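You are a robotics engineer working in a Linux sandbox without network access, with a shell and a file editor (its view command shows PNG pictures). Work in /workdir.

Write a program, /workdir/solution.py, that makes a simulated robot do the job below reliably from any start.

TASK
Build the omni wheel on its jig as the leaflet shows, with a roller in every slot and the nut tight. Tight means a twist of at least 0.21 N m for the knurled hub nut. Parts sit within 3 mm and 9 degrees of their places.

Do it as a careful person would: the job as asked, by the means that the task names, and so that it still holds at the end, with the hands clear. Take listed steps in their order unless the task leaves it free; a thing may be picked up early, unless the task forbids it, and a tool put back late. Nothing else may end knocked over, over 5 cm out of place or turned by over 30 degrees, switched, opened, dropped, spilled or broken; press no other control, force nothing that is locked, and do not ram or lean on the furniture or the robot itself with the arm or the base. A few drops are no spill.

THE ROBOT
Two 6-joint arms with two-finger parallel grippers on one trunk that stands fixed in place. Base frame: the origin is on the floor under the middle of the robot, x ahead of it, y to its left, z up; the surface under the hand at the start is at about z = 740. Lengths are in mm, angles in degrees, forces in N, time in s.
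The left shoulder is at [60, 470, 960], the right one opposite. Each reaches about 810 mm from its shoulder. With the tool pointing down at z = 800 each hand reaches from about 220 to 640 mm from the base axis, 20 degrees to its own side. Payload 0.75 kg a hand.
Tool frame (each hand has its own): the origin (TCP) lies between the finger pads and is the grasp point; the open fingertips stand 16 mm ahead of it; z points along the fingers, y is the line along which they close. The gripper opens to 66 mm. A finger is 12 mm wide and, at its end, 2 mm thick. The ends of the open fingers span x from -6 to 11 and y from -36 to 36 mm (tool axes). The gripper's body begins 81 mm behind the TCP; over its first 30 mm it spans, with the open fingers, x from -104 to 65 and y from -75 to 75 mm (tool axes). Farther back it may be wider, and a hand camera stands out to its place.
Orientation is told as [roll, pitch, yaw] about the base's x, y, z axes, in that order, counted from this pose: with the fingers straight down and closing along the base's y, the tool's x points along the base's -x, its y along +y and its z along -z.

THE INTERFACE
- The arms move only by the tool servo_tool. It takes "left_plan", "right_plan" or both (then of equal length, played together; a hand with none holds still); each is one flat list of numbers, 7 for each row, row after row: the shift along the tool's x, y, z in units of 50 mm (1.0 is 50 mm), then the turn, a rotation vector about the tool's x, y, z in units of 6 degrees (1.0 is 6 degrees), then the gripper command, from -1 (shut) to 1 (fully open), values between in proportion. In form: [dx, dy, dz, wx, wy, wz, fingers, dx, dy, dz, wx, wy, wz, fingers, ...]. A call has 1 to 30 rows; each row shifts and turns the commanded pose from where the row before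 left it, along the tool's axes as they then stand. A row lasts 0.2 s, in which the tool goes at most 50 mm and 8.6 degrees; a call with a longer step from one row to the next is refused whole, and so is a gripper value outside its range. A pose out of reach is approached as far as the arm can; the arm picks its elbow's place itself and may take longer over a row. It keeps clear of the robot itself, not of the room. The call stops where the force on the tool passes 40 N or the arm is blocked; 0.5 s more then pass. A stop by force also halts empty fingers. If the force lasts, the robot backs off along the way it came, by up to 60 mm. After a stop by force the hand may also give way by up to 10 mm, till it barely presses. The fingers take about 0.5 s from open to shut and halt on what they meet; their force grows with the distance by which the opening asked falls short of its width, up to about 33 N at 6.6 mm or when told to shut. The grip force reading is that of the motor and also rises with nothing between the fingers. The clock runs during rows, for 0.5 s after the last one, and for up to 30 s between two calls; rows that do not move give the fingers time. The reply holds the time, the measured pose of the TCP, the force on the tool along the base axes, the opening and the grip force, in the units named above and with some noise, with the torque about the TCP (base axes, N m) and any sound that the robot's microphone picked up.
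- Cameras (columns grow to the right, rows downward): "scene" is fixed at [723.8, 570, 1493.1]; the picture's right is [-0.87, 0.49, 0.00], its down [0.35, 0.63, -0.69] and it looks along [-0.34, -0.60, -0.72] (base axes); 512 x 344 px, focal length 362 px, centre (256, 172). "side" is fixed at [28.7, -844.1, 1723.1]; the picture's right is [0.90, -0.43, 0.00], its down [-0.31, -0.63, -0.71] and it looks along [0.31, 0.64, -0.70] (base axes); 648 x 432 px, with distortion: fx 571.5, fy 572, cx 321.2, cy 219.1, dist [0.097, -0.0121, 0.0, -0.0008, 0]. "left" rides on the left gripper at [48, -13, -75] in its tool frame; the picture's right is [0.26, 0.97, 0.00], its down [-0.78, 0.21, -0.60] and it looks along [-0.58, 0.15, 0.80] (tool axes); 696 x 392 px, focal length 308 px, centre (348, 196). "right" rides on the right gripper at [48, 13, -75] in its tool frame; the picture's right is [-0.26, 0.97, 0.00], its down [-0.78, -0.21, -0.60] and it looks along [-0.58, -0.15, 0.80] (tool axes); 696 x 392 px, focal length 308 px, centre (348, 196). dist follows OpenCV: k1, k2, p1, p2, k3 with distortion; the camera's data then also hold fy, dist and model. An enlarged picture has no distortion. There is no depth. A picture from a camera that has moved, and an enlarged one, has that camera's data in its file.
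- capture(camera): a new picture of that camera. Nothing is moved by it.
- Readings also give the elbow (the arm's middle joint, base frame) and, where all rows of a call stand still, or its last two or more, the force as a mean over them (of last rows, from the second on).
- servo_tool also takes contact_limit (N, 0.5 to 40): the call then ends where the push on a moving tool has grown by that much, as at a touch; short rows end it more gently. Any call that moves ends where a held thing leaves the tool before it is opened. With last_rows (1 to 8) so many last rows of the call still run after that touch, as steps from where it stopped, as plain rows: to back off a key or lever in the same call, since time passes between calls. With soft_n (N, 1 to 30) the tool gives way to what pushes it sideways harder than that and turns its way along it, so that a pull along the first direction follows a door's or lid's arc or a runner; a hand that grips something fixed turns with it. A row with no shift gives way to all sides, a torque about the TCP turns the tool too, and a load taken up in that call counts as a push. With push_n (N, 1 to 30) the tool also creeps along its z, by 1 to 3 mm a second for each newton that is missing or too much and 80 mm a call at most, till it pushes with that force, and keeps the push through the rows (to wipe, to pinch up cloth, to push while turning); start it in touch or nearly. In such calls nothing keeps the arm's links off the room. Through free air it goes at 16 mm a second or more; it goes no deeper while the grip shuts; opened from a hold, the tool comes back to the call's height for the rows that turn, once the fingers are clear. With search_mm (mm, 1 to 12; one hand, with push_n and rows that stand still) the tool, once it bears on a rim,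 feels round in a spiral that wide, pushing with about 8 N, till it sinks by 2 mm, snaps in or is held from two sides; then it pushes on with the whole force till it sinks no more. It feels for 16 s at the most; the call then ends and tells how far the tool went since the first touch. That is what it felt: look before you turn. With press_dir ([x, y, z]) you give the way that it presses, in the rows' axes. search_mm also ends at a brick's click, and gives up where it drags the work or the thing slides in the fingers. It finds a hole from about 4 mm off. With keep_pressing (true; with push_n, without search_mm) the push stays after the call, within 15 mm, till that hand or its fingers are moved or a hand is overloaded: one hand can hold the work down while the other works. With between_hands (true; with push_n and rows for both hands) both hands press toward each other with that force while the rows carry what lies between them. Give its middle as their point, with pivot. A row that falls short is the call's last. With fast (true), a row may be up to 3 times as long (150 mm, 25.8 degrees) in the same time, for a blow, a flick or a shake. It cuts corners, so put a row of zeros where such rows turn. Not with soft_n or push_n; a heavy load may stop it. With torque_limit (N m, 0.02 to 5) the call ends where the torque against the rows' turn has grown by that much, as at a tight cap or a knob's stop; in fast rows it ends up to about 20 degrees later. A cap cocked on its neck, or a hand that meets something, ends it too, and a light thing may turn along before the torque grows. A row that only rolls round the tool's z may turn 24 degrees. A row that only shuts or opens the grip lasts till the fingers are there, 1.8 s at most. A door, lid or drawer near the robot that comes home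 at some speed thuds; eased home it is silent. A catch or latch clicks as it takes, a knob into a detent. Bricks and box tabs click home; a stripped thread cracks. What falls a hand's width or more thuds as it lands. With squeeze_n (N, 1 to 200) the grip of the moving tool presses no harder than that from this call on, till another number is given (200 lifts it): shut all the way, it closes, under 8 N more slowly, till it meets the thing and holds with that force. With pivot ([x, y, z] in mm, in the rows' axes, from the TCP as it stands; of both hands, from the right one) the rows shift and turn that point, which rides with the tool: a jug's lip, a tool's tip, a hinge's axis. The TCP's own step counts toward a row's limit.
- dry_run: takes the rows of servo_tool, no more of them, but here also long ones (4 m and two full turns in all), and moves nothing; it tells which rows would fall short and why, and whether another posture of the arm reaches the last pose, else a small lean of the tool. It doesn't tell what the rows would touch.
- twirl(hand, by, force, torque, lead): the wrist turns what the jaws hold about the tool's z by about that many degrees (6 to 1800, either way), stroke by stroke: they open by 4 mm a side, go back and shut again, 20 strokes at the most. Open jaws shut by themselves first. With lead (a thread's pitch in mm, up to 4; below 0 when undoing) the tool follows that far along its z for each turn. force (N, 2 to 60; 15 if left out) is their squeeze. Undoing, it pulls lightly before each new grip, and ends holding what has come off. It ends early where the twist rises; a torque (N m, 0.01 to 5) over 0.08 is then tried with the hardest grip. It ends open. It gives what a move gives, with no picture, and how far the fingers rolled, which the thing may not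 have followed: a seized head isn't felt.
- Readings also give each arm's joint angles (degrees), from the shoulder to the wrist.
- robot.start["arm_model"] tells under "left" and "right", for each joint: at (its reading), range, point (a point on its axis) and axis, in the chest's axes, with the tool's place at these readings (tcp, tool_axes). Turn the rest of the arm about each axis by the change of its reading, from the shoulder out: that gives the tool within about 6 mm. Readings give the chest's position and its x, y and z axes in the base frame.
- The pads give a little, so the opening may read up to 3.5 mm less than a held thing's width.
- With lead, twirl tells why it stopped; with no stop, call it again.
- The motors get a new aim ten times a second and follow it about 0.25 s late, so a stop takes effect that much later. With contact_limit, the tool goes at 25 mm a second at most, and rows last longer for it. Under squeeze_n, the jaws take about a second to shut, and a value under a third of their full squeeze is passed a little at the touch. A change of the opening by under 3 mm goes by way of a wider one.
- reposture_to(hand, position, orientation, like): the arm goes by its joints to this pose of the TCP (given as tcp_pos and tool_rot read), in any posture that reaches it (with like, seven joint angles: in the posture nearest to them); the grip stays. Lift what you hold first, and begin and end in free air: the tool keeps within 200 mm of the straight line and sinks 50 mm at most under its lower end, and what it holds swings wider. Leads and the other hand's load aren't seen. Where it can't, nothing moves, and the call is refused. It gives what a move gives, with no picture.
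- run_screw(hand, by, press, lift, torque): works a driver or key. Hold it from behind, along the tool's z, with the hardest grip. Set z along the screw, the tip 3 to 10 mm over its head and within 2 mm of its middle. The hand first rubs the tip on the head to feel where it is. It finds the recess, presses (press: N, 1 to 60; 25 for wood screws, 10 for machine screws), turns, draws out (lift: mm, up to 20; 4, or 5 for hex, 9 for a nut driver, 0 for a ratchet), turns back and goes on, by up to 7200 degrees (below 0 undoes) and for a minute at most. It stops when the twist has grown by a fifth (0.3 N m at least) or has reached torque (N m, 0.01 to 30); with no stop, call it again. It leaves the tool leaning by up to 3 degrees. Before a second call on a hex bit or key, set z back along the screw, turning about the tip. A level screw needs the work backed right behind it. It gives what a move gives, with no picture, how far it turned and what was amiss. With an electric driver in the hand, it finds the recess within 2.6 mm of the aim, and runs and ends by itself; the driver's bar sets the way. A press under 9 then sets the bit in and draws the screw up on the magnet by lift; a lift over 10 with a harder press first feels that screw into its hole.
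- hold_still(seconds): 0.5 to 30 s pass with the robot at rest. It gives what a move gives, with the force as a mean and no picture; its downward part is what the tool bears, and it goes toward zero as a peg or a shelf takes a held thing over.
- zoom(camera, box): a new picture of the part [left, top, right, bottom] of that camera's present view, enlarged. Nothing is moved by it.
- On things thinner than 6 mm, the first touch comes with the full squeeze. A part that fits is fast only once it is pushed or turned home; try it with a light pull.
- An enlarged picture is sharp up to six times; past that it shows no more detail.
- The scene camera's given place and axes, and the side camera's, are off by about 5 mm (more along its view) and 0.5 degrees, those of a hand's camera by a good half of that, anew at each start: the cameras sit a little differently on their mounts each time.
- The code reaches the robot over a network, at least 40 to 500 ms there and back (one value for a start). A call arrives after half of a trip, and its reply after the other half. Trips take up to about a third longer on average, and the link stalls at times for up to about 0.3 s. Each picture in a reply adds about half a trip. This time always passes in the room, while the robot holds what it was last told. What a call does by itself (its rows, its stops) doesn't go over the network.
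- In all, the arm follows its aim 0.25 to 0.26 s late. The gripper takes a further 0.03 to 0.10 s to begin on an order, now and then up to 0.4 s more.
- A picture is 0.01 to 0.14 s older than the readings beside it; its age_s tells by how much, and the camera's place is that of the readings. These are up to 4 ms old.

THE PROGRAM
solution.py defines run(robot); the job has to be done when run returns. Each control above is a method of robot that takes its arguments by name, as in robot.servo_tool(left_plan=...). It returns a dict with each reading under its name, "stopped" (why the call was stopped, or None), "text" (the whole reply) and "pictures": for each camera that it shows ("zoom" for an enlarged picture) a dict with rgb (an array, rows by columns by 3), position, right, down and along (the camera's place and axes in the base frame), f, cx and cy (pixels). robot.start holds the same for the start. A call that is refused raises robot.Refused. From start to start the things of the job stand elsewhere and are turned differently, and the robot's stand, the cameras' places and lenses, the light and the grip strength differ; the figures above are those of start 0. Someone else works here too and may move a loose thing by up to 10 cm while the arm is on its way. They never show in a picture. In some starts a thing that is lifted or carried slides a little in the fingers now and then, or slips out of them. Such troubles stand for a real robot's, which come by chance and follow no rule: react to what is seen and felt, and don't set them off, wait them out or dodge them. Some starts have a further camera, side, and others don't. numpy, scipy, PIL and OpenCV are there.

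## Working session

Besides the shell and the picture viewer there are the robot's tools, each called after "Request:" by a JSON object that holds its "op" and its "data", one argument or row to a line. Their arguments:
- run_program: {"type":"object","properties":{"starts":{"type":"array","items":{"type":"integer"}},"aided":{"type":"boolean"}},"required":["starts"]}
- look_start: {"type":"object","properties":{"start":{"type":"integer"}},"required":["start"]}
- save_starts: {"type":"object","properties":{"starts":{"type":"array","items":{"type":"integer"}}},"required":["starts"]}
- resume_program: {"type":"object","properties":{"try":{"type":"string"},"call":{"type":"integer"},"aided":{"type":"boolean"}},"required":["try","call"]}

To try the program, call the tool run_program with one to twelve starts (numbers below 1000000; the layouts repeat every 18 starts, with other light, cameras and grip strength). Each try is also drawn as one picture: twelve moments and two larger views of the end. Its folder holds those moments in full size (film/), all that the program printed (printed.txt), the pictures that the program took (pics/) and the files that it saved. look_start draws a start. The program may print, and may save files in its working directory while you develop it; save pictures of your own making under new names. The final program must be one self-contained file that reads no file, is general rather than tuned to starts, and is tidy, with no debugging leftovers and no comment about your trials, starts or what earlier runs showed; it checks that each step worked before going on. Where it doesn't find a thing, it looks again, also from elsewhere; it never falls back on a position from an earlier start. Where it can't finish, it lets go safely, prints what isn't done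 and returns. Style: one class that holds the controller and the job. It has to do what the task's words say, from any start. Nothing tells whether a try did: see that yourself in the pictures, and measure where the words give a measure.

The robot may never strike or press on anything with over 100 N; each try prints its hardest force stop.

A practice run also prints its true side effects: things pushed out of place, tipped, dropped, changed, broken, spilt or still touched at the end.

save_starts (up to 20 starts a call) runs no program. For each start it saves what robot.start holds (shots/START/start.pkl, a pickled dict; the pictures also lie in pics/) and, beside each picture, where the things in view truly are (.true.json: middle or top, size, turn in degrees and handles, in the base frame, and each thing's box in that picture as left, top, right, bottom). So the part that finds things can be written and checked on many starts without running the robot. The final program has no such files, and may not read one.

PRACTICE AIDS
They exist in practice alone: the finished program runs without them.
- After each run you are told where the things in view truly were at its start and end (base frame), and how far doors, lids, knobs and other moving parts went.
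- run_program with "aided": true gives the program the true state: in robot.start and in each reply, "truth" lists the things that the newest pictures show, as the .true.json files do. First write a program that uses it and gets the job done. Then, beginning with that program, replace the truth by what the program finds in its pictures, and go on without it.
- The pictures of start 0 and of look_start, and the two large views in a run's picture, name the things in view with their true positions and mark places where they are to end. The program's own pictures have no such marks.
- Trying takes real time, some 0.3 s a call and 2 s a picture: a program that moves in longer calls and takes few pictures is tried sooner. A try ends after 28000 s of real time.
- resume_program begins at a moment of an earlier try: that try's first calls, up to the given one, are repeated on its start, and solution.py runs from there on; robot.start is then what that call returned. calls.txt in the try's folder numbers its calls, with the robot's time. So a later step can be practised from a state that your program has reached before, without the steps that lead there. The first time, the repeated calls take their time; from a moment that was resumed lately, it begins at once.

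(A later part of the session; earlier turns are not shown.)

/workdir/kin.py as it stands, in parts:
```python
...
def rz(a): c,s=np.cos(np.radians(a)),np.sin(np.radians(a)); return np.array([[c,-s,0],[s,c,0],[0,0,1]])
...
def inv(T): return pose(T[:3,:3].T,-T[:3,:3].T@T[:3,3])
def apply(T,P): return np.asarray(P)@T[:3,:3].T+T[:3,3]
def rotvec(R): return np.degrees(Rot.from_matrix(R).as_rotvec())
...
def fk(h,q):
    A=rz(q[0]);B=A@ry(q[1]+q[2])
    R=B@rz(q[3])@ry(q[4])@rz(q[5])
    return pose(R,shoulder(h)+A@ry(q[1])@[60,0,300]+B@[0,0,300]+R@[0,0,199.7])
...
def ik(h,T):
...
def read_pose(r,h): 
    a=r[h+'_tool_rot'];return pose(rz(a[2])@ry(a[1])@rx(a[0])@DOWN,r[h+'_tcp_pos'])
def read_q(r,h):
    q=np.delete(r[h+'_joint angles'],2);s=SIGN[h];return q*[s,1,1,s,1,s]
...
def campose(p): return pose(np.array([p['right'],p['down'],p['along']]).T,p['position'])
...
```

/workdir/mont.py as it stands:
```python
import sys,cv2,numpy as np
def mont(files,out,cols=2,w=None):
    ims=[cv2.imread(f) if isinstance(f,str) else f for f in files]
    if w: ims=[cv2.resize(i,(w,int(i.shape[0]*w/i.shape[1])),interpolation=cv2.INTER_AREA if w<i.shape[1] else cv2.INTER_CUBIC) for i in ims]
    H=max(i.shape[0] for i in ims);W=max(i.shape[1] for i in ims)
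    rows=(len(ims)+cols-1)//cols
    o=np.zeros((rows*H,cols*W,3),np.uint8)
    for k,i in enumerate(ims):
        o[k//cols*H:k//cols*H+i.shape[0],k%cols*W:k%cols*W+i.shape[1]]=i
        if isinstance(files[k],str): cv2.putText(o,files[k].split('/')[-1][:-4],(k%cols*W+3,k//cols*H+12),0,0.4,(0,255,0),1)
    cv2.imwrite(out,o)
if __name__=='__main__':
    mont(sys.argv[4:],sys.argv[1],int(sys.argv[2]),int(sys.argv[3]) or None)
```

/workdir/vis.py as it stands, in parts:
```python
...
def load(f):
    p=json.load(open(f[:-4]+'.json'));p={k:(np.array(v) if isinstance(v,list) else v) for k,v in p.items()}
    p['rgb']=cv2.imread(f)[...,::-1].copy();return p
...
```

```bash
cd /workdir && cat > t8.py <<'EOF'
from kin import *
import pickle
np.set_printoptions(precision=2,suppress=True,linewidth=190)
def jac(h,q):
    T=fk(h,q);J=[]
    for j in range(6):
        U=fk(h,q+np.eye(6)[j]*1e-3);J.append(np.r_[(U[:3,3]-T[:3,3])/1000/np.radians(1e-3),rotvec(U[:3,:3]@T[:3,:3].T)/1e-3])
    return np.array(J)
L=pickle.load(open(f'runs/009_start1/log.pkl','rb'));prev=None
for h,tag,cmd,r in L[1:3]+L[10:11]+L[30:76:2]:
    q=read_q(r,h);qc=ik(h,cmd);T=read_pose(r,h)
    print(tag[:5],r['time_s'],'lag',qc-q,'tau',jac(h,q)@np.r_[r[h+'_contact_force'],r[h+'_wrist_torque']])
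for sn in (1,4,10):
  L=pickle.load(open(f'runs/008_start{sn}/log.pkl','rb'))
  for hh in ('right','left'):
    X=np.array([np.r_[ik(h,cmd)-read_q(r,h),jac(h,read_q(r,h))@np.r_[r[h+'_contact_force'],r[h+'_wrist_torque']],read_q(r,h)] for h,tag,cmd,r in L if h==hh])
    o=[]
    for j in range(6):
        q=X[:,12:];A=np.c_[X[:,6+j],np.ones(len(X)),np.sin(np.radians(q[:,1]+11)),np.sin(np.radians(q[:,1]+q[:,2]))][:,:4 if j in(1,2) else 2]
        c=np.linalg.lstsq(A,X[:,j],rcond=None)[0];o.append((c,round((A@c-X[:,j]).std(),2)))
    print(sn,hh,o)
EOF
python3 t8.py
```

```text
arriv 5.1 lag [ 0.35 -0.66 -1.01  0.1  -0.43 -0.4 ] tau [-0.45  0.55  2.29 -0.02  1.5   0.07]
hold 6.4 lag [ 0.35 -0.96 -0.51  0.   -0.43 -0.4 ] tau [-0.41  0.07  1.99 -0.01  1.39  0.08]
hold 16.4 lag [ 0.25 -1.06 -0.31  0.   -0.53 -0.4 ] tau [ 0.2  -0.08  1.21  0.13  0.89  0.09]
zero 50.4 lag [ 0.05 -1.36 -0.11  0.   -0.53 -0.2 ] tau [-0.01 -0.6   0.14  0.03  0.26  0.05]
zero 52.3 lag [ 0.05 -1.36 -0.11  0.   -0.53 -0.2 ] tau [ 0.73 -0.24 -0.02  0.17  0.06  0.04]
zero 54.3 lag [ 0.05 -1.36 -0.11  0.   -0.53 -0.2 ] tau [-0.27 -0.63 -0.07 -0.01  0.14  0.05]
down 56.1 lag [ 0.05 -1.28 -0.06  0.   -0.66 -0.2 ] tau [ 0.22 -0.62 -0.04  0.04  0.15  0.01]
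down 58.1 lag [ 0.05 -1.2  -0.02  0.   -0.58 -0.2 ] tau [-0.89 -0.1  -0.75 -0.09 -0.46  0.08]
down 60.0 lag [ 0.05 -1.11  0.02  0.   -0.71 -0.2 ] tau [ 0.5  -0.65 -0.29  0.13  0.01  0.05]
down 61.9 lag [ 0.05 -1.03  0.06  0.   -0.73 -0.2 ] tau [ 0.11 -1.05 -0.95  0.07 -0.36  0.04]
down 63.9 lag [ 0.05 -1.04  0.1   0.   -0.66 -0.2 ] tau [-0.3  -1.08 -0.39 -0.02  0.05  0.04]
down 65.8 lag [ 0.05 -0.96 -0.06  0.   -0.48 -0.2 ] tau [ 0.05 -1.53 -1.45  0.03 -0.6   0.02]
down 67.8 lag [ 0.05 -0.87 -0.03  0.   -0.6  -0.2 ] tau [-0.45 -0.95 -1.04 -0.04 -0.45  0.02]
down 69.7 lag [ 0.05 -0.78  0.01  0.   -0.73 -0.2 ] tau [-0.7  -0.06  1.28 -0.04  0.9   0.1 ]
down 71.6 lag [ 0.05 -0.8  -0.15  0.   -0.65 -0.2 ] tau [-0.15 -1.01 -1.36  0.04 -0.66  0.06]
down 73.5 lag [ 0.05 -0.71 -0.12  0.   -0.57 -0.2 ] tau [ 0.54 -1.69 -1.11  0.14 -0.3   0.02]
down 75.5 lag [ 0.05 -0.62 -0.19  0.   -0.59 -0.2 ] tau [ 0.24 -1.33 -0.73  0.05 -0.13 -0.  ]
down 77.3 lag [ 0.05 -0.63 -0.15  0.   -0.72 -0.2 ] tau [-0.52 -1.43 -1.25 -0.04 -0.47  0.03]
side 79.3 lag [-0.1  -0.62 -0.17  0.06 -0.71 -0.45] tau [-0.24 -0.72  0.26 -0.01  0.42  0.03]
side 81.2 lag [-0.25 -0.61 -0.19  0.11 -0.59 -0.51] tau [ 0.73 -0.83  0.13  0.18  0.31  0.06]
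side 83.2 lag [-0.39 -0.7  -0.72  0.07 -0.08 -0.46] tau [-0.02 -0.08  0.47  0.08  0.33  0.1 ]
side 85.1 lag [-0.44 -0.69 -0.64  0.12 -0.07 -0.41] tau [0.91 0.03 0.83 0.19 0.54 0.05]
side 87.0 lag [-0.39 -0.67 -0.77  0.08 -0.05 -0.36] tau [ 0.01 -0.61  0.48  0.05  0.44  0.06]
side 89.0 lag [-0.44 -0.66 -0.7   0.13 -0.04 -0.51] tau [ 1.04 -0.5   0.6   0.22  0.52  0.05]
side 91.0 lag [-0.39 -0.74 -0.73  0.19 -0.02 -0.57] tau [ 0.32 -0.27  0.29  0.1   0.28  0.07]
hold 93.5 lag [-0.39 -0.74 -0.83  0.19 -0.02 -0.57] tau [ 0.61 -0.95 -0.07  0.17  0.16  0.07]
1 right [(array([-0.45,  0.03]), np.float64(0.29)), (array([-0.43,  1.76,  0.09, -3.45]), np.float64(0.59)), (array([-0.25, -0.75,  0.19,  0.37]), np.float64(0.26)), (array([-0.25, -0.14]), np.float64(0.24)), (array([ 0.  , -0.31]), np.float64(0.3)), (array([-4.45,  0.23]), np.float64(0.32))]
1 left [(array([-0.36, -0.06]), np.float64(0.22)), (array([-0.48, -0.65,  0.35, -0.57]), np.float64(0.46)), (array([-0.19, -0.11,  0.04, -0.5 ]), np.float64(0.27)), (array([-0.36, -0.01]), np.float64(0.21)), (array([ 0.03, -0.  ]), np.float64(0.25)), (array([-3.93, -0.03]), np.float64(0.24))]
4 right [(array([-0.34,  0.04]), np.float64(0.24)), (array([-0.35,  2.18,  0.16, -3.99]), np.float64(0.57)), (array([-0.21, -1.09,  0.12,  0.86]), np.float64(0.34)), (array([-0.4 , -0.12]), np.float64(0.26)), (array([-0.06, -0.34]), np.float64(0.3)), (array([-4.01,  0.18]), np.float64(0.33))]
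4 left [(array([-0.37, -0.06]), np.float64(0.28)), (array([-0.37, -0.59,  0.51, -0.76]), np.float64(0.51)), (array([-0.23,  0.13, -0.11, -0.67]), np.float64(0.28)), (array([-0.69, -0.07]), np.float64(0.27)), (array([0.04, 0.  ]), np.float64(0.25)), (array([-2.48, -0.04]), np.float64(0.33))]
10 right [(array([-0.21,  0.03]), np.float64(0.23)), (array([-0.39,  1.42, -0.07, -2.98]), np.float64(0.65)), (array([-0.23,  0.01,  0.22, -0.5 ]), np.float64(0.28)), (array([-0.93, -0.07]), np.float64(0.26)), (array([-0.04, -0.32]), np.float64(0.26)), (array([-2.83,  0.17]), np.float64(0.32))]
10 left [(array([-0.62, -0.02]), np.float64(0.27)), (array([-0.42, -0.14, -0.03, -0.91]), np.float64(0.53)), (array([-0.27,  0.15,  0.39, -1.09]), np.float64(0.25)), (array([-0.39, -0.04]), np.float64(0.27)), (array([0.08, 0.  ]), np.float64(0.24)), (array([-2.84,  0.  ]), np.float64(0.3))]
```

```bash
cd /workdir && cat > t8.py <<'EOF'
from kin import *
import pickle
np.set_printoptions(precision=2,suppress=True,linewidth=190)
R=[];D=[]
for sn in (1,4,10):
  L=pickle.load(open(f'runs/008_start{sn}/log.pkl','rb'))
  for hh in ('right','left'):
    S=[(ik(h,cmd)-read_q(r,h),tag[1],read_q(r,h),tag[0]) for h,tag,cmd,r in L if h==hh and not isinstance(tag,str) and tag[0] in('slow','inc','quick')]
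    lag,sg,q=[np.array([s[i] for s in S]) for i in range(3)];res=[]
    a,b=np.sin(np.radians(q[:,1]+11)),np.sin(np.radians(q[:,1]+q[:,2]))
    for j in range(6):
        g=(a+0.7*b if j==1 else b)
        A=np.c_[np.ones(len(q)),sg[:,j],g,g*sg[:,j]][:,:4 if j in(1,) else 2]
        c=np.linalg.lstsq(A,lag[:,j],rcond=None)[0];res.append(lag[:,j]-A@c);print(c,end=' ')
    res=np.array(res).T;print(res.std(0));R.append(res)
    D+= [(inv(fk(h,read_q(r,h)))@read_pose(r,h))[:3,3] for h,tag,cmd,r in L]
R=np.concatenate(R);print(np.corrcoef(R.T));print(np.mean(D,0),np.std(D,0))
import matplotlib
EOF
python3 t8.py
```

```text
[0.03 0.31] [-0.08  0.02 -0.94  0.6 ] [-0.29  0.31] [-0.13  0.08] [-0.33  0.06] [0.21 0.39] [0.12 0.13 0.32 0.21 0.29 0.26]
[-0.07  0.24] [ 0.13 -0.12 -1.04  0.66] [-0.56  0.26] [0.02 0.1 ] [-0.01  0.1 ] [0.01 0.29] [0.1  0.13 0.22 0.19 0.22 0.19]
[0.   0.24] [ 0.2   0.23 -1.17  0.38] [-0.26  0.29] [-0.11  0.12] [-0.36  0.14] [0.11 0.32] [0.11 0.14 0.36 0.23 0.29 0.25]
[-0.06  0.3 ] [-0.05 -0.06 -0.88  0.61] [-0.59  0.37] [-0.04  0.12] [0.   0.12] [-0.02  0.11] [0.1  0.14 0.21 0.26 0.22 0.31]
[0.  0.2] [ 0.07  0.19 -1.08  0.47] [-0.25  0.31] [-0.07  0.17] [-0.34  0.07] [0.07 0.2 ] [0.11 0.14 0.3  0.26 0.25 0.31]
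[-0.03  0.34] [ 0.38 -0.15 -1.21  0.7 ] [-0.62  0.38] [0.01 0.14] [0.01 0.13] [-0.04  0.15] [0.11 0.14 0.22 0.2  0.21 0.23]
[[ 1.   -0.02  0.01 -0.31 -0.01  0.42]
 [-0.02  1.   -0.59  0.1   0.5  -0.14]
 [ 0.01 -0.59  1.   -0.01 -0.69  0.11]
 [-0.31  0.1  -0.01  1.   -0.04 -0.71]
 [-0.01  0.5  -0.69 -0.04  1.   -0.03]
 [ 0.42 -0.14  0.11 -0.71 -0.03  1.  ]]
[ 0.09  0.01 -0.26] [0.32 0.37 0.29]
Traceback (most recent call last):
  File "/workdir/t8.py", line 18, in <module>
    import matplotlib
ModuleNotFoundError: No module named 'matplotlib'
```

```bash
cd /workdir && cat > t8.py <<'EOF'
from kin import *
import pickle
np.set_printoptions(precision=2,suppress=True,linewidth=190)
def jac(h,q):
    T=fk(h,q);J=[]
    for j in range(6):
        U=fk(h,q+np.eye(6)[j]*1e-3);J.append(np.r_[(U[:3,3]-T[:3,3])/1e-3,rotvec(U[:3,:3]@T[:3,:3].T)/1e-3])
    return np.array(J).T
E=[]
for sn in (1,4,10):
  L=pickle.load(open(f'runs/008_start{sn}/log.pkl','rb'));prev=None
  for h,tag,cmd,r in L:
    T=read_pose(r,h);q=ik(h,cmd)
    if not isinstance(tag,str) and tag[0]=='inc' and tag[2]>0.05:
        Z=rz(q[0]).T
        d=np.r_[Z@((T[:3,3]-prev[0][:3,3])-(cmd[:3,3]-prev[1][:3,3])),Z@(rotvec(T[:3,:3]@prev[0][:3,:3].T)-rotvec(cmd[:3,:3]@prev[1][:3,:3].T))]
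        E.append(d)
        if sn==1 and h=='right': print(tag[1:],d,read_q(r,h)-read_q(prev[2],h)-tag[1]*tag[2])
    prev=(T,cmd,r)
E=np.array(E);print(E.std(0));print(np.corrcoef(E.T))
EOF
python3 t8.py
```

```text
(array([ 1, -1,  1, -1,  1, -1]), 0.1) [-1.2  -0.37 -0.7  -0.14  0.38  0.09] [-0.1  0.1 -0.1  0.1  0.4 -0.4]
(array([ 1, -1,  1, -1,  1, -1]), 0.2) [ 0.99  0.09  0.51  0.29 -0.24 -0.1 ] [-0.   0.   0.   0.2 -0.2  0.2]
(array([-1,  1,  1,  1,  1,  1]), 0.1) [ 0.11  0.05 -0.23  0.01  0.12  0.03] [ 0.   0.1 -0.1  0.1  0.2 -0.1]
(array([-1,  1,  1,  1,  1,  1]), 0.2) [ 0.8  -0.51  0.93 -0.26 -0.4   0.01] [-0.  -0.1  0.1 -0.4 -0.4  0.3]
(array([ 1, -1, -1,  1,  1,  1]), 0.1) [ 0.66 -0.47  1.25  0.03 -0.33 -0.38] [-0.1 -0.3  0.1  0.  -0.2  0.3]
(array([ 1, -1, -1,  1,  1,  1]), 0.2) [-0.67 -0.   -1.41 -0.17  0.39 -0.01] [ 0.1  0.2 -0.  -0.2  0.2  0.2]
(array([-1, -1, -1,  1, -1,  1]), 0.1) [ 0.07 -0.11 -0.5  -0.07  0.11 -0.34] [ 0.1 -0.  -0.1 -0.5  0.2  0.7]
(array([-1, -1, -1,  1, -1,  1]), 0.2) [ 0.37  2.16 -0.42  0.06 -0.01  0.27] [ 0.1  0.1 -0.1  0.2 -0.1 -0.2]
(array([-1, -1,  1, -1,  1,  1]), 0.1) [-0.81 -0.07  0.49 -0.13  0.28 -0.21] [-0.   0.  -0.1 -0.1  0.4  0.1]
(array([-1, -1,  1, -1,  1,  1]), 0.2) [-0.39 -0.47 -0.22 -0.01 -0.03 -0.05] [ 0.  -0.1  0.2 -0.  -0.2  0.1]
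(array([-1, -1, -1, -1,  1,  1]), 0.1) [-1.57  1.1  -1.51  0.14  0.33 -0.11] [ 0.1 -0.1  0.4  0.1 -0.   0.2]
(array([-1, -1, -1, -1,  1,  1]), 0.2) [ 0.39 -0.3  -0.73 -0.17 -0.02  0.1 ] [-0.   0.2 -0.2 -0.1  0.  -0.1]
(array([ 1,  1, -1,  1,  1,  1]), 0.1) [-0.09  0.6  -0.01  0.01  0.14 -0.07] [ 0.  -0.  -0.1 -0.1  0.2  0.2]
(array([ 1,  1, -1,  1,  1,  1]), 0.2) [-0.62 -0.2   0.38  0.26  0.15 -0.23] [-0.1  0.  -0.   0.4  0.2 -0.2]
(array([ 1, -1, -1,  1, -1,  1]), 0.1) [-0.56  0.19 -0.04 -0.09 -0.01  0.04] [ 0.1 -0.1  0.1 -0.1 -0.   0.1]
(array([ 1, -1, -1,  1, -1,  1]), 0.2) [ 0.57 -0.3  -0.7   0.11 -0.   -0.12] [-0.1  0.1 -0.1  0.2 -0.1 -0.2]
(array([ 1,  1, -1, -1, -1, -1]), 0.1) [ 0.23 -1.15 -0.74 -0.19  0.04 -0.04] [ 0.   0.2 -0.1 -0.2 -0.   0.1]
(array([ 1,  1, -1, -1, -1, -1]), 0.2) [-0.21 -0.16  0.62 -0.09  0.14 -0.08] [ 0.  -0.1 -0.1 -0.2  0.2  0.2]
(array([ 1, -1,  1, -1,  1, -1]), 0.1) [-0.5  -0.77 -0.28 -0.09 -0.02  0.07] [ 0.  -0.   0.1 -0.  -0.1  0. ]
(array([ 1, -1,  1, -1,  1, -1]), 0.2) [ 0.74  0.6   0.84  0.05 -0.26 -0.06] [ 0.1 -0.1  0.1 -0.1 -0.2  0.2]
(array([ 1,  1,  1,  1, -1,  1]), 0.1) [ 0.65 -0.38  1.13 -0.04 -0.03  0.04] [ 0.  -0.1 -0.1 -0.1 -0.   0. ]
(array([ 1,  1,  1,  1, -1,  1]), 0.2) [ 1.43 -0.22  0.85  0.   -0.37  0.05] [ 0.   0.  -0.1 -0.  -0.2  0. ]
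(array([-1, -1,  1, -1,  1,  1]), 0.1) [-1.74 -0.26  0.06 -0.22  0.57 -0.16] [ 0.1  0.1 -0.1 -0.3  0.6  0.4]
(array([-1, -1,  1, -1,  1,  1]), 0.2) [ 1.61 -0.04  0.62  0.14 -0.31 -0.08] [-0.1 -0.  -0.2  0.2 -0.2 -0.2]
[0.71 0.62 0.91 0.15 0.25 0.15]
[[ 1.    0.22  0.55  0.02 -0.8   0.05]
 [ 0.22  1.    0.11  0.08 -0.15  0.17]
 [ 0.55  0.11  1.    0.03 -0.64 -0.12]
 [ 0.02  0.08  0.03  1.   -0.03 -0.29]
 [-0.8  -0.15 -0.64 -0.03  1.    0.02]
 [ 0.05  0.17 -0.12 -0.29  0.02  1.  ]]
```

```bash
cd /workdir && cat > t8.py <<'EOF'
from kin import *
import pickle
np.set_printoptions(precision=2,suppress=True,linewidth=190)
A=[]
for sn in (1,4,10):
  L=pickle.load(open(f'runs/008_start{sn}/log.pkl','rb'));prev=None;E=[]
  for h,tag,cmd,r in L:
    if not isinstance(tag,str) and tag[0]=='inc' and tag[2]>0.05:
        E.append(ik(h,read_pose(r,h))-ik(h,read_pose(prev,h))-tag[1]*tag[2])
    prev=r
  A.append(np.array(E))
for j in range(6): print(j,np.corrcoef([a[:,j] for a in A])[0,1:],A[0][:,j].std())
print(np.c_[A[0],A[1]][:12])
EOF
python3 t8.py; head -c 1500 runs/009_start1/calls.txt; sed -n 40,44p runs/009_start1/calls.txt
```

```text
0 [-0.05  0.04] 0.07516961726292605
1 [-0.06 -0.25] 0.10456649286005608
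2 [-0.3  -0.16] 0.14920384401831566
3 [-0.34  0.39] 0.19011781317091275
4 [-0.02  0.24] 0.23643168155268668
5 [-0.2   0.45] 0.19376056618569926
[[-0.    0.02  0.05 -0.04  0.29 -0.17  0.05  0.12 -0.13  0.05  0.18  0.09]
 [-0.08  0.02 -0.12  0.31 -0.16 -0.07 -0.18  0.11 -0.13  0.09 -0.1  -0.3 ]
 [-0.    0.09 -0.14  0.07  0.18 -0.1   0.08  0.01 -0.21 -0.39  0.31  0.37]
 [ 0.04 -0.1   0.12 -0.54 -0.4   0.4  -0.08 -0.12  0.12  0.35 -0.05 -0.32]
 [-0.07 -0.2   0.07  0.03 -0.21  0.29  0.02  0.08 -0.08 -0.01 -0.02 -0.02]
 [ 0.08  0.21 -0.06 -0.21  0.23  0.19  0.14  0.06  0.19 -0.23 -0.06  0.16]
 [ 0.07  0.07 -0.08 -0.42  0.1   0.66 -0.13  0.03 -0.04  0.44  0.15 -0.32]
 [ 0.17  0.06 -0.04  0.19 -0.03 -0.22 -0.02 -0.06  0.13 -0.1  -0.03  0.06]
 [ 0.06 -0.02 -0.11 -0.22  0.44  0.31 -0.07 -0.16  0.18  0.11 -0.03  0.12]
 [-0.05 -0.08  0.21 -0.01 -0.15  0.03 -0.12  0.1  -0.13  0.03  0.2  -0.23]
 [ 0.06 -0.17  0.6   0.13 -0.08  0.18  0.1   0.14 -0.38  0.04  0.27 -0.12]
 [ 0.02  0.07  0.01 -0.15 -0.11 -0.05  0.1   0.38  0.04 -0.25 -0.37  0.17]]
1 1.6 s reposture_to
2 5.1 s servo_tool
3 6.4 s hold_still
4 7.6 s hold_still
5 8.9 s hold_still
6 10.2 s hold_still
7 11.4 s hold_still
8 12.7 s hold_still
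9 13.9 s hold_still
10 15.2 s hold_still
11 16.4 s hold_still
12 17.7 s hold_still
13 18.6 s servo_tool
14 19.6 s servo_tool
15 20.6 s servo_tool
16 21.5 s servo_tool
17 22.5 s servo_tool
18 23.4 s servo_tool
19 24.4 s servo_tool
20 25.3 s servo_tool
21 26.3 s servo_tool
22 27.3 s servo_tool
23 33.1 s hold_still
24 38.9 s hold_still
25 44.7 s hold_still
26 45.6 s servo_tool
27 46.6 s servo_tool
28 47.5 s servo_tool
29 48.5 s servo_tool
30 49.5 s servo_tool
31 50.4 s servo_tool
32 51.4 s servo_tool
33 52.3 s servo_tool
34 53.3 s servo_tool
35 54.3 s servo_tool
36 55.2 s servo_tool
37 56.1 s servo_tool
38 57.1 s servo_tool
39 58.1 s servo_tool
40 59.1 s servo_tool
41 60.0 s servo_tool
42 61.0 s servo_tool
43 61.9 s servo_tool
44 62.9 s servo_tool
45 63.9 s servo_tool
46 64.9 s servo_tool
47 65.8 s servo_tool
48 66.8 s servo_tool
49 67.8 s servo_tool
50 68.7 s servo_tool
51 69.7 s servo_tool
52 70.7 s servo_tool
53 71.6 s servo_tool
54 72.6 s servo_tool
55 73.5 s servo_tool
56 74.5 s servo_tool
57 75.5 s servo_tool
58 76.4 s servo_tool
59 77.3 s servo_tool
60 78.3 s servo_tool
61 79.3 s servo_tool
62 80.2 s servo_tool
63 81.2 s servo_tool
64 82.2 s servo_tool
65 83.2 s servo_tool
66 84.1 s servo_tool
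67 85.1 s servo_tool
68 86.1 s servo_tool
69 87.0 s servo_tool
70 88.0 s servo_tool
71 89.0 s servo_tool
72 90.1 s servo_tool
40 59.1 s servo_tool
41 60.0 s servo_tool
42 61.0 s servo_tool
43 61.9 s servo_tool
44 62.9 s servo_tool
```

```bash
cd /workdir && cat > t9.py <<'EOF'
from kin import *
import pickle,json,cv2,glob
from mont import mont
np.set_printoptions(precision=2,suppress=True,linewidth=190)
o=[]
for sn in range(18):
    st=pickle.load(open(f'shots/{sn}/start.pkl','rb'));p=st['pictures']['scene']
    print(sn,st['chest position'],p['position'],p['along'],round(p['f']),p['rgb'].shape,[('dist' in q) for q in st['pictures'].values()])
    X,Y=np.meshgrid(np.arange(780,220,-2.),np.arange(460,-460,-2.),indexing='ij');P=np.dstack([X,Y,0*X+748]);C=apply(inv(campose(p)),P)
    uv=(C[...,:2]/C[...,2:]*p['f']+[p['cx']-.5,p['cy']-.5]).astype(np.float32)
    o.append(cv2.remap(p['rgb'][...,::-1].copy(),uv[...,0],uv[...,1],cv2.INTER_LINEAR))
mont(o,'v/a.png',4)
print(st.keys())
EOF
python3 t9.py
```

```text
0 [-0.1, -0.0, 960.0] [ 723.8  570.  1493.1] [-0.34 -0.6  -0.72] 362 (344, 512, 3) [False, False, False, True]
1 [-0.1, -0.1, 960.0] [ 126.6 -671.  1392.3] [ 0.44  0.66 -0.61] 434 (344, 512, 3) [False, False, False, True]
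2 [0.2, 0.1, 959.9] [ 130.9 -702.7 1367.3] [ 0.42  0.7  -0.59] 429 (344, 512, 3) [False, False, False, True]
3 [-0.1, -0.0, 960.1] [ 661.4 -590.1 1469.4] [-0.28  0.63 -0.73] 396 (344, 512, 3) [False, False, False, True]
4 [-0.2, 0.1, 959.9] [ 375.3  697.  1454.1] [ 0.1  -0.72 -0.68] 363 (344, 512, 3) [False, False, False, True]
5 [0.1, -0.0, 959.9] [ 354.  -752.1 1378.3] [ 0.08  0.79 -0.6 ] 425 (344, 512, 3) [False, False, False, True]
6 [-0.1, -0.0, 960.0] [ 658.5 -593.1 1558.2] [-0.28  0.58 -0.77] 387 (344, 512, 3) [False, False, False, True]
7 [0.1, 0.0, 959.9] [ 125.4 -655.1 1451.7] [ 0.34  0.66 -0.67] 428 (344, 512, 3) [False, False, False, True]
8 [0.1, -0.1, 960.0] [ 530.  -767.7 1366.1] [-0.15  0.79 -0.59] 432 (344, 512, 3) [False, False, False, True]
9 [-0.1, -0.3, 960.0] [ 187.3  611.9 1514.4] [ 0.27 -0.61 -0.75] 422 (344, 512, 3) [False, False, False, True]
10 [0.2, -0.1, 960.2] [ 282.8  787.4 1363.8] [ 0.16 -0.81 -0.57] 450 (344, 512, 3) [False, False, False, True]
11 [0.0, 0.1, 959.9] [ 689.5 -586.2 1519.5] [-0.32  0.59 -0.74] 397 (344, 512, 3) [False, False, False, True]
12 [0.0, 0.1, 960.0] [ 801.7  488.2 1576.5] [-0.37 -0.52 -0.77] 386 (344, 512, 3) [False, False, False, True]
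13 [-0.0, -0.0, 960.1] [ 296.6  696.7 1444.9] [ 0.19 -0.72 -0.67] 413 (344, 512, 3) [False, False, False, True]
14 [-0.2, -0.0, 960.0] [ 702.9  460.5 1631.3] [-0.28 -0.49 -0.83] 381 (344, 512, 3) [False, False, False, True]
15 [0.1, 0.0, 959.9] [ 668.6 -647.4 1474.5] [-0.28  0.64 -0.72] 395 (344, 512, 3) [False, False, False, True]
16 [0.2, 0.1, 960.0] [ 623.4  -95.7 1780.2] [-0.2   0.04 -0.98] 381 (344, 512, 3) [False, False, False, True]
17 [-0.1, -0.1, 960.1] [ 160.3  703.8 1416.8] [ 0.33 -0.7  -0.64] 424 (344, 512, 3) [False, False, False, True]
dict_keys(['stopped', 'text', 'time_s', 'left_tcp_pos', 'left_tool_rot', 'left_contact_force', 'left_wrist_torque', 'left_width', 'left_grip_force', 'left_joint angles', 'left_elbow', 'right_tcp_pos', 'right_tool_rot', 'right_contact_force', 'right_wrist_torque', 'right_width', 'right_grip_force', 'right_joint angles', 'right_elbow', 'chest position', 'chest axes', 'pictures', 'arm_model'])
```

View /workdir/v/a.png

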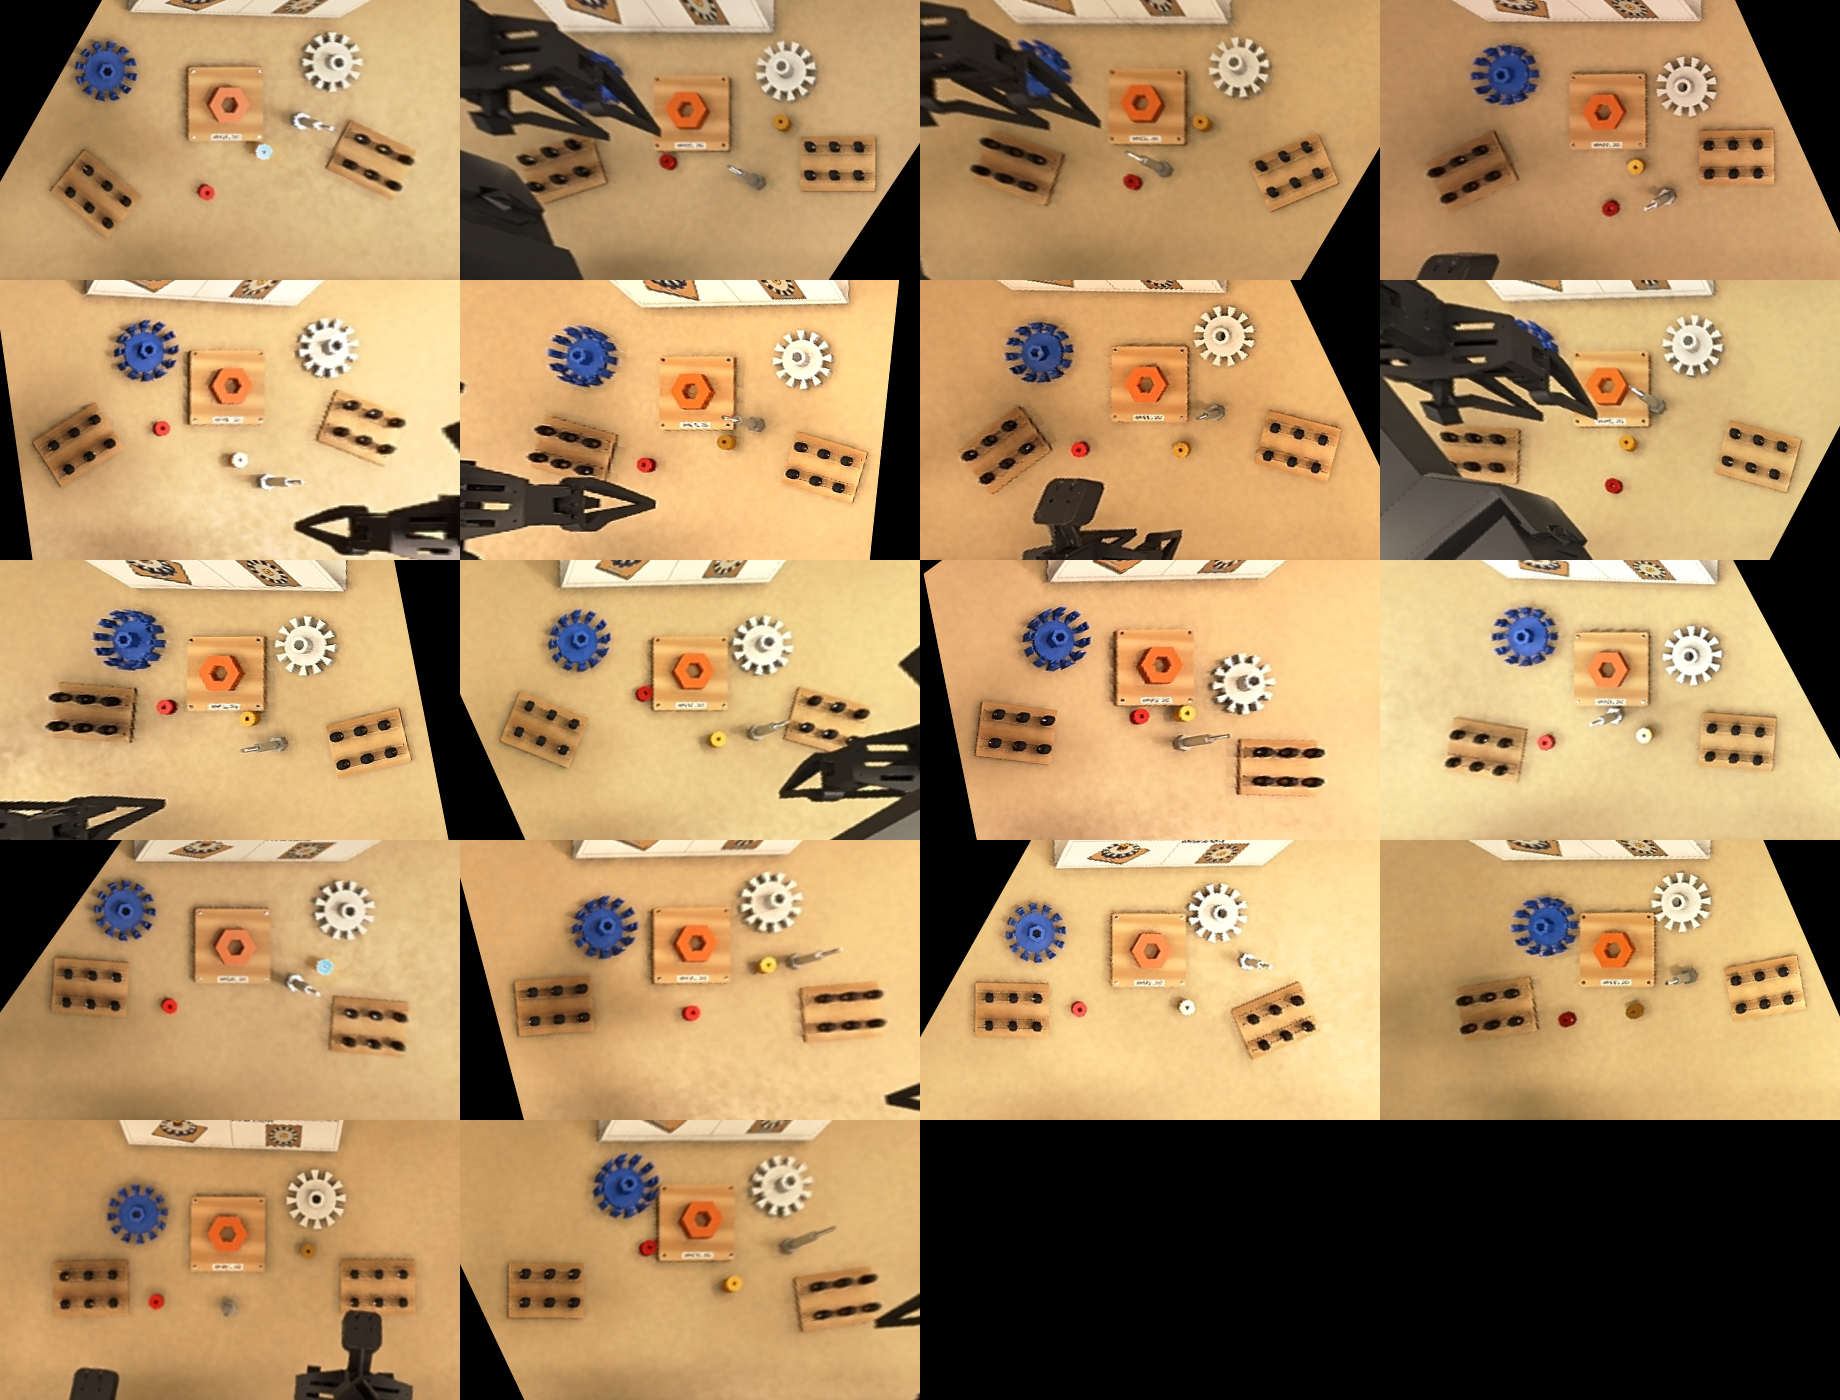

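```bash
mkdir -p /workdir/old /workdir/src && cd /workdir && mv t?.py old/ && cat > src/a_geometry.py <<'EOF'
"""Builds the omni wheel on its jig: hub, slotted plate, rollers, spoked plate, collar and nut.

Models of the parts and of the fingers are fitted to the edges in the pictures. One filter holds
the errors of both arms and of the cameras together with the poses of all parts, so that every
picture also calibrates the arm that took it. While one hand works on the jig, the other watches.
Lengths are in mm and angles in degrees.
"""
from types import SimpleNamespace as Record

import cv2
import numpy as np
from numpy.linalg import inv, norm
from scipy.spatial.transform import Rotation

# ------------------------------------------------------------------------------------- geometry

DOWN = np.diag([-1.0, 1.0, -1.0, 1.0])


def shift(x=0.0, y=0.0, z=0.0):
    offset = np.stack(np.broadcast_arrays(x, y, z), -1)
    pose = np.zeros(offset.shape[:-1] + (4, 4)) + np.eye(4)
    pose[..., :3, 3] = offset
    return pose


def spin(axis, degrees):
    i, j = {'x': (1, 2), 'y': (2, 0), 'z': (0, 1)}[axis]
    angle = np.radians(degrees)
    pose = np.zeros(np.shape(angle) + (4, 4)) + np.eye(4)
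    pose[..., i, i] = pose[..., j, j] = np.cos(angle)
    pose[..., j, i], pose[..., i, j] = np.sin(angle), -np.sin(angle)
    return pose


def motion(step):
    """The pose for a shift and a rotation vector."""
    pose = shift(*step[:3])
    pose[:3, :3] = Rotation.from_rotvec(np.radians(step[3:])).as_matrix()
    return pose


def step_of(pose):
    return np.r_[pose[:3, 3], np.degrees(Rotation.from_matrix(pose[:3, :3]).as_rotvec())]


def apply(pose, points):
    return np.asarray(points, float) @ pose[:3, :3].T + pose[:3, 3]


def bearing(vector):
    return np.degrees(np.arctan2(vector[..., 1], vector[..., 0]))


def tilt(pose):
    return np.degrees(np.arccos(np.clip(pose[2, 2], -1, 1)))


def wrap(angle, period=360.0):
    return (angle + period / 2) % period - period / 2


def leaning(heading, lean):
    """The tool with its fingers pointing down and, by lean, toward heading."""
    return spin('z', heading) @ spin('y', -np.asarray(lean)) @ DOWN


def combinations(*axes):
    return [grid.ravel() for grid in np.meshgrid(*axes, indexing='ij')]


def slide(start, end, count):
    """Poses on the straight way from start to end, without start."""
    step = step_of(inv(start) @ end)
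    return np.array([start @ motion(step * (k + 1) / count) for k in range(count)])


# ------------------------------------------------------------------------------------- the arms

HANDS = ('right', 'left')
OTHER = {'right': 'left', 'left': 'right'}
SHOULDER = {'right': np.array([60.0, -470.0, 0.0]), 'left': np.array([60.0, 470.0, 0.0])}
JOINT_AXES = 'zyyzyz'
LINKS = [shift(), shift(), shift(60, 0, 300), shift(z=300), shift(), shift()]
HAND_LENGTH = 199.5
FULLY_OPEN = 66.0


def joint_frames(shoulder, joints):
    """The frames of the six joints and, last, that of the tool."""
    frames, pose = [], shift(*shoulder)
    for link, axis, angle in zip(LINKS, JOINT_AXES, np.moveaxis(joints, -1, 0)):
        pose = pose @ link @ spin(axis, angle)
        frames.append(pose)
    return frames + [pose @ shift(z=HAND_LENGTH)]


def joints_for(shoulder, tool):
    """Joint angles with the elbow up; NaN where the pose is out of reach."""
    wrist = tool[..., :3, 3] - HAND_LENGTH * tool[..., :3, 2] - shoulder
    out, up = norm(wrist[..., :2], axis=-1), wrist[..., 2]
    upper, kink = np.hypot(60, 300), np.arctan2(60, 300)
    cosine = (out ** 2 + up ** 2 - upper ** 2 - 300 ** 2) / (600 * upper)
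    bend = np.arccos(np.where(np.abs(cosine) < 1, cosine, np.nan))
    lift = np.arctan2(out, up) - np.arctan2(300 * np.sin(bend), upper + 300 * np.cos(bend)) - kink
    arm = [bearing(wrist), np.degrees(lift), np.degrees(bend + kink)]
    rest = spin('y', -arm[1] - arm[2]) @ spin('z', -arm[0]) @ tool
    return np.stack(arm + [bearing(rest[..., :2, 2]),
                           np.degrees(np.arccos(np.clip(rest[..., 2, 2], -1, 1))),
                           bearing(rest[..., 2, :2] * [-1, 1])], -1)


def joint_room(joints):
    """How far a posture is from the joints' ends and from a straight wrist; over 0 is usable."""
    _, lift, bend, twist, nod, roll = np.moveaxis(joints, -1, 0)
    room = np.min([69 - lift, (bend - 20) / 2, (150 - bend) / 2, (nod - 10) / 2, (120 - nod) / 2,
                   (135 - np.abs(twist)) / 6, (168 - np.abs(roll)) / 4], 0)
    return np.nan_to_num(room, nan=-99.0)


def friction_lag(joints, way):
    """By how much the aim of each motor has to lead a joint that moves the given way."""
    load = np.sin(np.radians(joints[1] + 11)) + 0.7 * np.sin(np.radians(joints[1] + joints[2]))
    sag = np.array([0, 0.1 - 1.05 * load, -0.43, 0, -0.17, 0])
    return sag + way * np.array([0.26, 0.55 * load, 0.3, 0.1, 0.1, 0.22])

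EOF
cat > src/b_models.py <<'EOF'

# ------------------------------------------------------------------------------------- the models

def ring(radius, z, count=32):
    angle = np.arange(count) * 2 * np.pi / count
    return np.c_[radius * np.cos(angle), radius * np.sin(angle), np.full(count, float(z))]


def hexagon(across_flats, z):
    return ring(across_flats / np.sqrt(3), z, 6)


def rectangle(x0, x1, y0, y1, z):
    return np.array([[x0, y0, z], [x1, y0, z], [x1, y1, z], [x0, y1, z]], float)


def loft(rings, hollow=False):
    """Corners and triangles of a skin over counter-clockwise rings that run up its outside."""
    n, m = len(rings[0]), len(rings)
    faces = []
    for k in range(m if hollow else m - 1):
        low, high = k * n, (k + 1) % m * n
        for i in range(n):
            j = (i + 1) % n
            faces += [(low + i, low + j, high + j), (low + i, high + j, high + i)]
    if not hollow:
        top = (m - 1) * n
        for i in range(1, n - 1):
            faces += [(0, i + 1, i), (top, top + i, top + i + 1)]
    return np.concatenate(rings), np.array(faces)


def lathe(profile, count=32, hollow=False):
    return loft([ring(radius, z, count) for radius, z in profile], hollow)


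def prism(profile, hollow=False):
    return loft([hexagon(across_flats, z) for across_flats, z in profile], hollow)


def block(x0, x1, y0, y1, z0, z1):
    return loft([rectangle(x0, x1, y0, y1, z) for z in (z0, z1)])


def placed(pose, solid):
    return apply(pose, solid[0]), solid[1]


def mesh(solids, spacing=3.0):
    """Joins solids, and lists their edges and points spread over their surface."""
    starts = np.cumsum([0] + [len(corners) for corners, _ in solids])
    corners = np.concatenate([corners for corners, _ in solids])
    faces = np.concatenate([faces + start for (_, faces), start in zip(solids, starts)])
    a, b, c = corners[faces].transpose(1, 0, 2)
    normals = np.cross(b - a, c - a)
    areas = norm(normals, axis=1) + 1e-12
    normals /= areas[:, None]
    edges = np.sort(np.c_[faces.ravel(), np.roll(faces, -1, 1).ravel()], 1)
    order = np.lexsort(edges.T)
    edges, sides = edges[order][::2], (order // 3).reshape(-1, 2)
    flatness = (normals[sides[:, 0]] * normals[sides[:, 1]]).sum(1)
    bent = flatness < 0.99995
    rng = np.random.default_rng(0)
    chosen = rng.choice(len(faces), int(areas.sum() / 2 / spacing ** 2), p=areas / areas.sum())
    skin = (corners[faces[chosen]] * rng.dirichlet([1, 1, 1], len(chosen))[..., None]).sum(1)
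    cloud = np.concatenate([corners, skin])
    cloud = cloud[np.unique(np.round(cloud / spacing * 2), axis=0, return_index=True)[1]]
    middle = (corners.min(0) + corners.max(0)) / 2
    return Record(corners=corners, faces=faces, normals=normals, levels=(normals * a).sum(1),
                  edges=edges[bent], sides=sides[bent], sharp=flatness[bent] < 0.91, skin=skin,
                  cloud=cloud, middle=middle, radius=norm(corners - middle, axis=1).max())


def teeth(solid):
    return [placed(spin('z', 15 + 30 * k), solid) for k in range(12)]


def slotted_tooth():
    """A tooth whose two posts form the notch for the rollers' pins."""
    sections = [(37, 4.95, 0), (46.5, 4.95, 0), (46.51, 16, 1), (48.4, 16, 1), (49.8, 13.9, 0),
                (49.81, 9.85, 0), (55.79, 9.85, 0), (55.8, 13.9, 0), (57.2, 16, 1), (59, 16, 1)]
    rings = []
    for r, top, chamfered in sections:
        half = 5.43 + 0.268 * (r - 50)
        narrow, shoulder = (half - 1.13, 13.9) if chamfered else (half - 0.01, top - 0.01)
        rings.append(np.array([[r, -half, 0], [r, half, 0], [r, half, shoulder], [r, narrow, top],
                               [r, -narrow, top], [r, -half, shoulder]]))
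    return loft(rings)


def spoked_tooth():
    return loft([np.array([[r, -half, 0], [r, half, 0], [r, half, 7.4], [r, -half, 7.4]])
                 for r, half in ((39.8, 2.57), (59, 7.64))])


def roller():
    tyre = lathe([(5, -6.9), (9.3, -6), (10, -2), (10, 2), (9.3, 6), (5, 6.9)], 24)
    bush, pin = lathe([(4.5, -7), (4.5, 7)], 16), lathe([(2, -11), (2, 11)], 16)
    return [placed(spin('y', 90), solid) for solid in (tyre, bush, pin)]


def finger_pair(width, sections):
    """Both fingers, from sections of z and of the corners' x and y."""
    rings = [np.array([[x0, y0 + width / 2, z], [x1, y0 + width / 2, z],
                       [x2, y1 + width / 2, z], [x3, y1 + width / 2, z]])
             for z, x0, x1, x2, x3, y0, y1 in sections]
    return [loft(rings), loft([(corners * [1, -1, 1])[::-1] for corners in rings])]


FINGER = [(-72, -23, 23, 23, -23, 4.5, 27), (-45, -30, 30, 30, -30, 4.3, 28),
          (-22, -14.3, 20.5, 15.7, -18, 3.2, 17.7), (16, -2.45, 8.5, 7.8, -2.45, 0.05, 1.45)]
HAND_BODY = [block(-23, 28, -75, 75, -97, -72), block(-40, 12, -22, 22, -130, -97),
             block(38, 66, -27, 27, -94, -71), block(-10, 55, -27, 27, -125, -85),
             block(-120, -40, -22, 22, -133, -90), block(-38, 38, -38, 38, -230, -130)]


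def hand_solids(width):
    """The gripper as convex solids; the last two are the fingers' ends."""
    return HAND_BODY + [s for k in range(3) for s in finger_pair(width, FINGER[k:k + 2])]


def hull_planes(solid):
    """Rows of normal and level for the planes that bound a convex solid."""
    a, b, c = solid[0][solid[1]].transpose(1, 0, 2)
    normals = np.cross(b - a, c - a)
    normals = np.unique(np.round(normals / norm(normals, axis=1)[:, None], 3) + 0.0, axis=0)
    return np.c_[normals, (solid[0] @ normals.T).max(0)]


BOARD = 6.0
KINDS = {
    'jig': Record(solids=[prism([(68, BOARD), (68, 15.6), (30.9, 15.6), (28.7, 13.8), (28.7, BOARD)],
                                hollow=True)],
                  period=60),
    'hub': Record(solids=[prism([(28, 0), (28, 9.4)]), prism([(16, 9.4), (16, 40.7), (10.3, 45.5)]),
                          lathe([(3.9, 45.5), (3.9, 65.8), (3, 66.5)], 20)],
                  period=60),
    'slotted plate': Record(solids=[lathe([(40, 0), (40, 4)], 48), *teeth(slotted_tooth()),
                                    prism([(29.2, 4), (29.2, 16), (16.75, 16), (16.75, 4)], hollow=True)],
                            period=60),
    'roller': Record(solids=roller(), period=180),
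    'spoked plate': Record(solids=[lathe([(40, 3.3), (40, 7.4)], 48), *teeth(spoked_tooth()),
                                   lathe([(16, 7.4), (16, 19.5), (9.9, 19.5), (9.9, 7.4)], hollow=True)],
                           period=30),
    'collar': Record(solids=[lathe([(15, 0), (15, 7.5), (14.5, 8), (5, 8), (4.5, 7.5), (4.5, 0)], hollow=True)],
                     period=0),
    'nut': Record(solids=[lathe([(15, 0), (15, 10), (4.4, 10), (4.4, 0)], hollow=True)], period=0),
}
EOF
cat > src/c_pictures.py <<'EOF'


# ------------------------------------------------------------------------------------- pictures

def camera_pose(shot):
    u, _, v = np.linalg.svd(np.array([shot['right'], shot['down'], shot['along']], float).T)
    pose = shift(*shot['position'])
    pose[:3, :3] = u @ v
    return pose


def picture_from(shot, camera):
    rgb = np.asarray(shot['rgb'])
    tones = cv2.GaussianBlur(np.sqrt(rgb.astype(np.float32) + 4) * 16, (0, 0), 0.7)
    return Record(camera=camera, rgb=rgb, tones=tones, f=shot['f'], size=np.array(rgb.shape[1::-1]),
                  centre=np.array([shot['cx'], shot['cy']]) - 0.5, grain=None)


def project(picture, points):
    return points[..., :2] / np.maximum(points[..., 2:], 1.0) * picture.f + picture.centre


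def in_frame(picture, pixels, margin=3):
    return ((pixels > margin) & (pixels < picture.size - 1 - margin)).all(-1)


def lookup(image, pixels):
    pixels = pixels.astype(np.float32)
    return cv2.remap(image, pixels[..., 0], pixels[..., 1], cv2.INTER_LINEAR,
                     borderMode=cv2.BORDER_REPLICATE)


def hidden(points, scene):
    """Which points lie behind a mesh of the scene; all is in the camera's frame."""
    behind = np.zeros(len(points), bool)
    ranges = norm(points, axis=1)
    probes = (points * (1 - 0.25 / ranges)[:, None]).astype(np.float32)
    for model, pose in scene:
        near = norm(np.cross(points, apply(pose, model.middle)), axis=1) < model.radius * ranges
        near = np.flatnonzero(near & ~behind)
        if not len(near):
            continue
        facing = model.normals @ inv(pose)[:3, 3] - model.levels > 1e-3
        a, b, c = apply(pose, model.corners)[model.faces[facing]].transpose(1, 0, 2)
        volume = (a * np.cross(b, c)).sum(1)
        solid = np.abs(volume) > 1e-6
        u, v, w = [probes[near] @ (np.cross(p, q)[solid].T / volume[solid]).astype(np.float32)
                   for p, q in ((b, c), (c, a), (a, b))]
        behind[near] = ((np.minimum(np.minimum(u, v), w) > 0) & (u + v + w > 1)).any(1)
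    return behind


def outline(picture, model, pose, scene, count=500):
    """Points on the model's visible edges, and the edges' normals in the picture."""
    facing = (model.normals @ inv(pose)[:3, 3] - model.levels > 0)[model.sides]
    ends = model.corners[model.edges[(facing[:, 0] != facing[:, 1]) | (facing[:, 0] & model.sharp)]]
    ends = ends[(apply(pose, ends)[..., 2] > 20).all(1)]
    along = np.diff(project(picture, apply(pose, ends)), axis=1)[:, 0]
    lengths = norm(along, axis=1)
    marks = np.r_[0, np.cumsum(lengths)]
    stride = max(4.0, marks[-1] / (3 * count))
    at = np.arange(stride / 2, marks[-1], stride)
    edge = np.searchsorted(marks, at) - 1
    share = ((at - marks[edge]) / lengths[edge])[:, None]
    points = ends[edge, 0] * (1 - share) + ends[edge, 1] * share
    seen = in_frame(picture, project(picture, apply(pose, points)))
    seen[seen] = ~hidden(apply(pose, points[seen]), scene)
    return points[seen], (along[edge] / lengths[edge, None])[seen][:, ::-1] * [-1, 1]


def edge_peaks(picture, pixels, normals, reach):
    """Offsets and strengths of the four strongest edges that cross each normal."""
    steps = np.arange(-reach - 1, reach + 1.01, 0.5)
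    lines = pixels[:, None] + steps[:, None] * normals[:, None]
    tangents = normals[:, None, ::-1] * [-1, 1]
    tones = sum(lookup(picture.tones, lines + k * tangents) for k in (-1.5, 0, 1.5)) / 3
    slope = norm(tones[:, 2:] - tones[:, :-2], axis=2)
    before, here, after = slope[:, :-2], slope[:, 1:-1], slope[:, 2:]
    strengths = np.where((here >= before) & (here > after) & (here > 2.5), here, 0)
    offsets = steps[2:-2] + 0.25 * (before - after) / np.minimum(before - 2 * here + after, -1e-6)
    best = np.argsort(-strengths, 1)[:, :4]
    return np.take_along_axis(offsets, best, 1), np.take_along_axis(strengths, best, 1)


def best_shift(picture, pixels, normals, spread):
    """The shift that lays an outline best on edges of its direction, given the shift's spread."""
    if picture.grain is None:
        tones = cv2.GaussianBlur(picture.tones, (0, 0), 1.5)
        dx, dy = cv2.Sobel(tones, cv2.CV_32F, 1, 0) / 8, cv2.Sobel(tones, cv2.CV_32F, 0, 1) / 8
        xx, yy, xy = (dx * dx).sum(2), (dy * dy).sum(2), (dx * dy).sum(2)
        picture.grain = [cv2.GaussianBlur(part / (xx + yy + 16), (0, 0), 1.5)
                         for part in (xx - yy, 2 * xy)]
    reach = int(min(3.5 * np.sqrt(np.diag(spread).max()), 200)) + 1
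    side = 2 * reach + 1
    cosines, sines = [np.pad(part, reach) for part in picture.grain]
    score = np.zeros((side, side), np.float32)
    for (u, v), (nx, ny) in zip(np.round(pixels).astype(int), normals.astype(np.float32)):
        score += (nx * nx - ny * ny) * cosines[v:v + side, u:u + side]
        score += 2 * nx * ny * sines[v:v + side, u:u + side]
    shifts = np.stack(np.meshgrid(*[np.arange(-reach, reach + 1)] * 2), -1).reshape(-1, 2)
    score = score.ravel() / len(pixels) * (1 - 0.025 * ((shifts @ inv(spread)) * shifts).sum(1)).clip(0)
    return shifts[score.argmax()], score.max()
EOF
```

```text
(no output)
```

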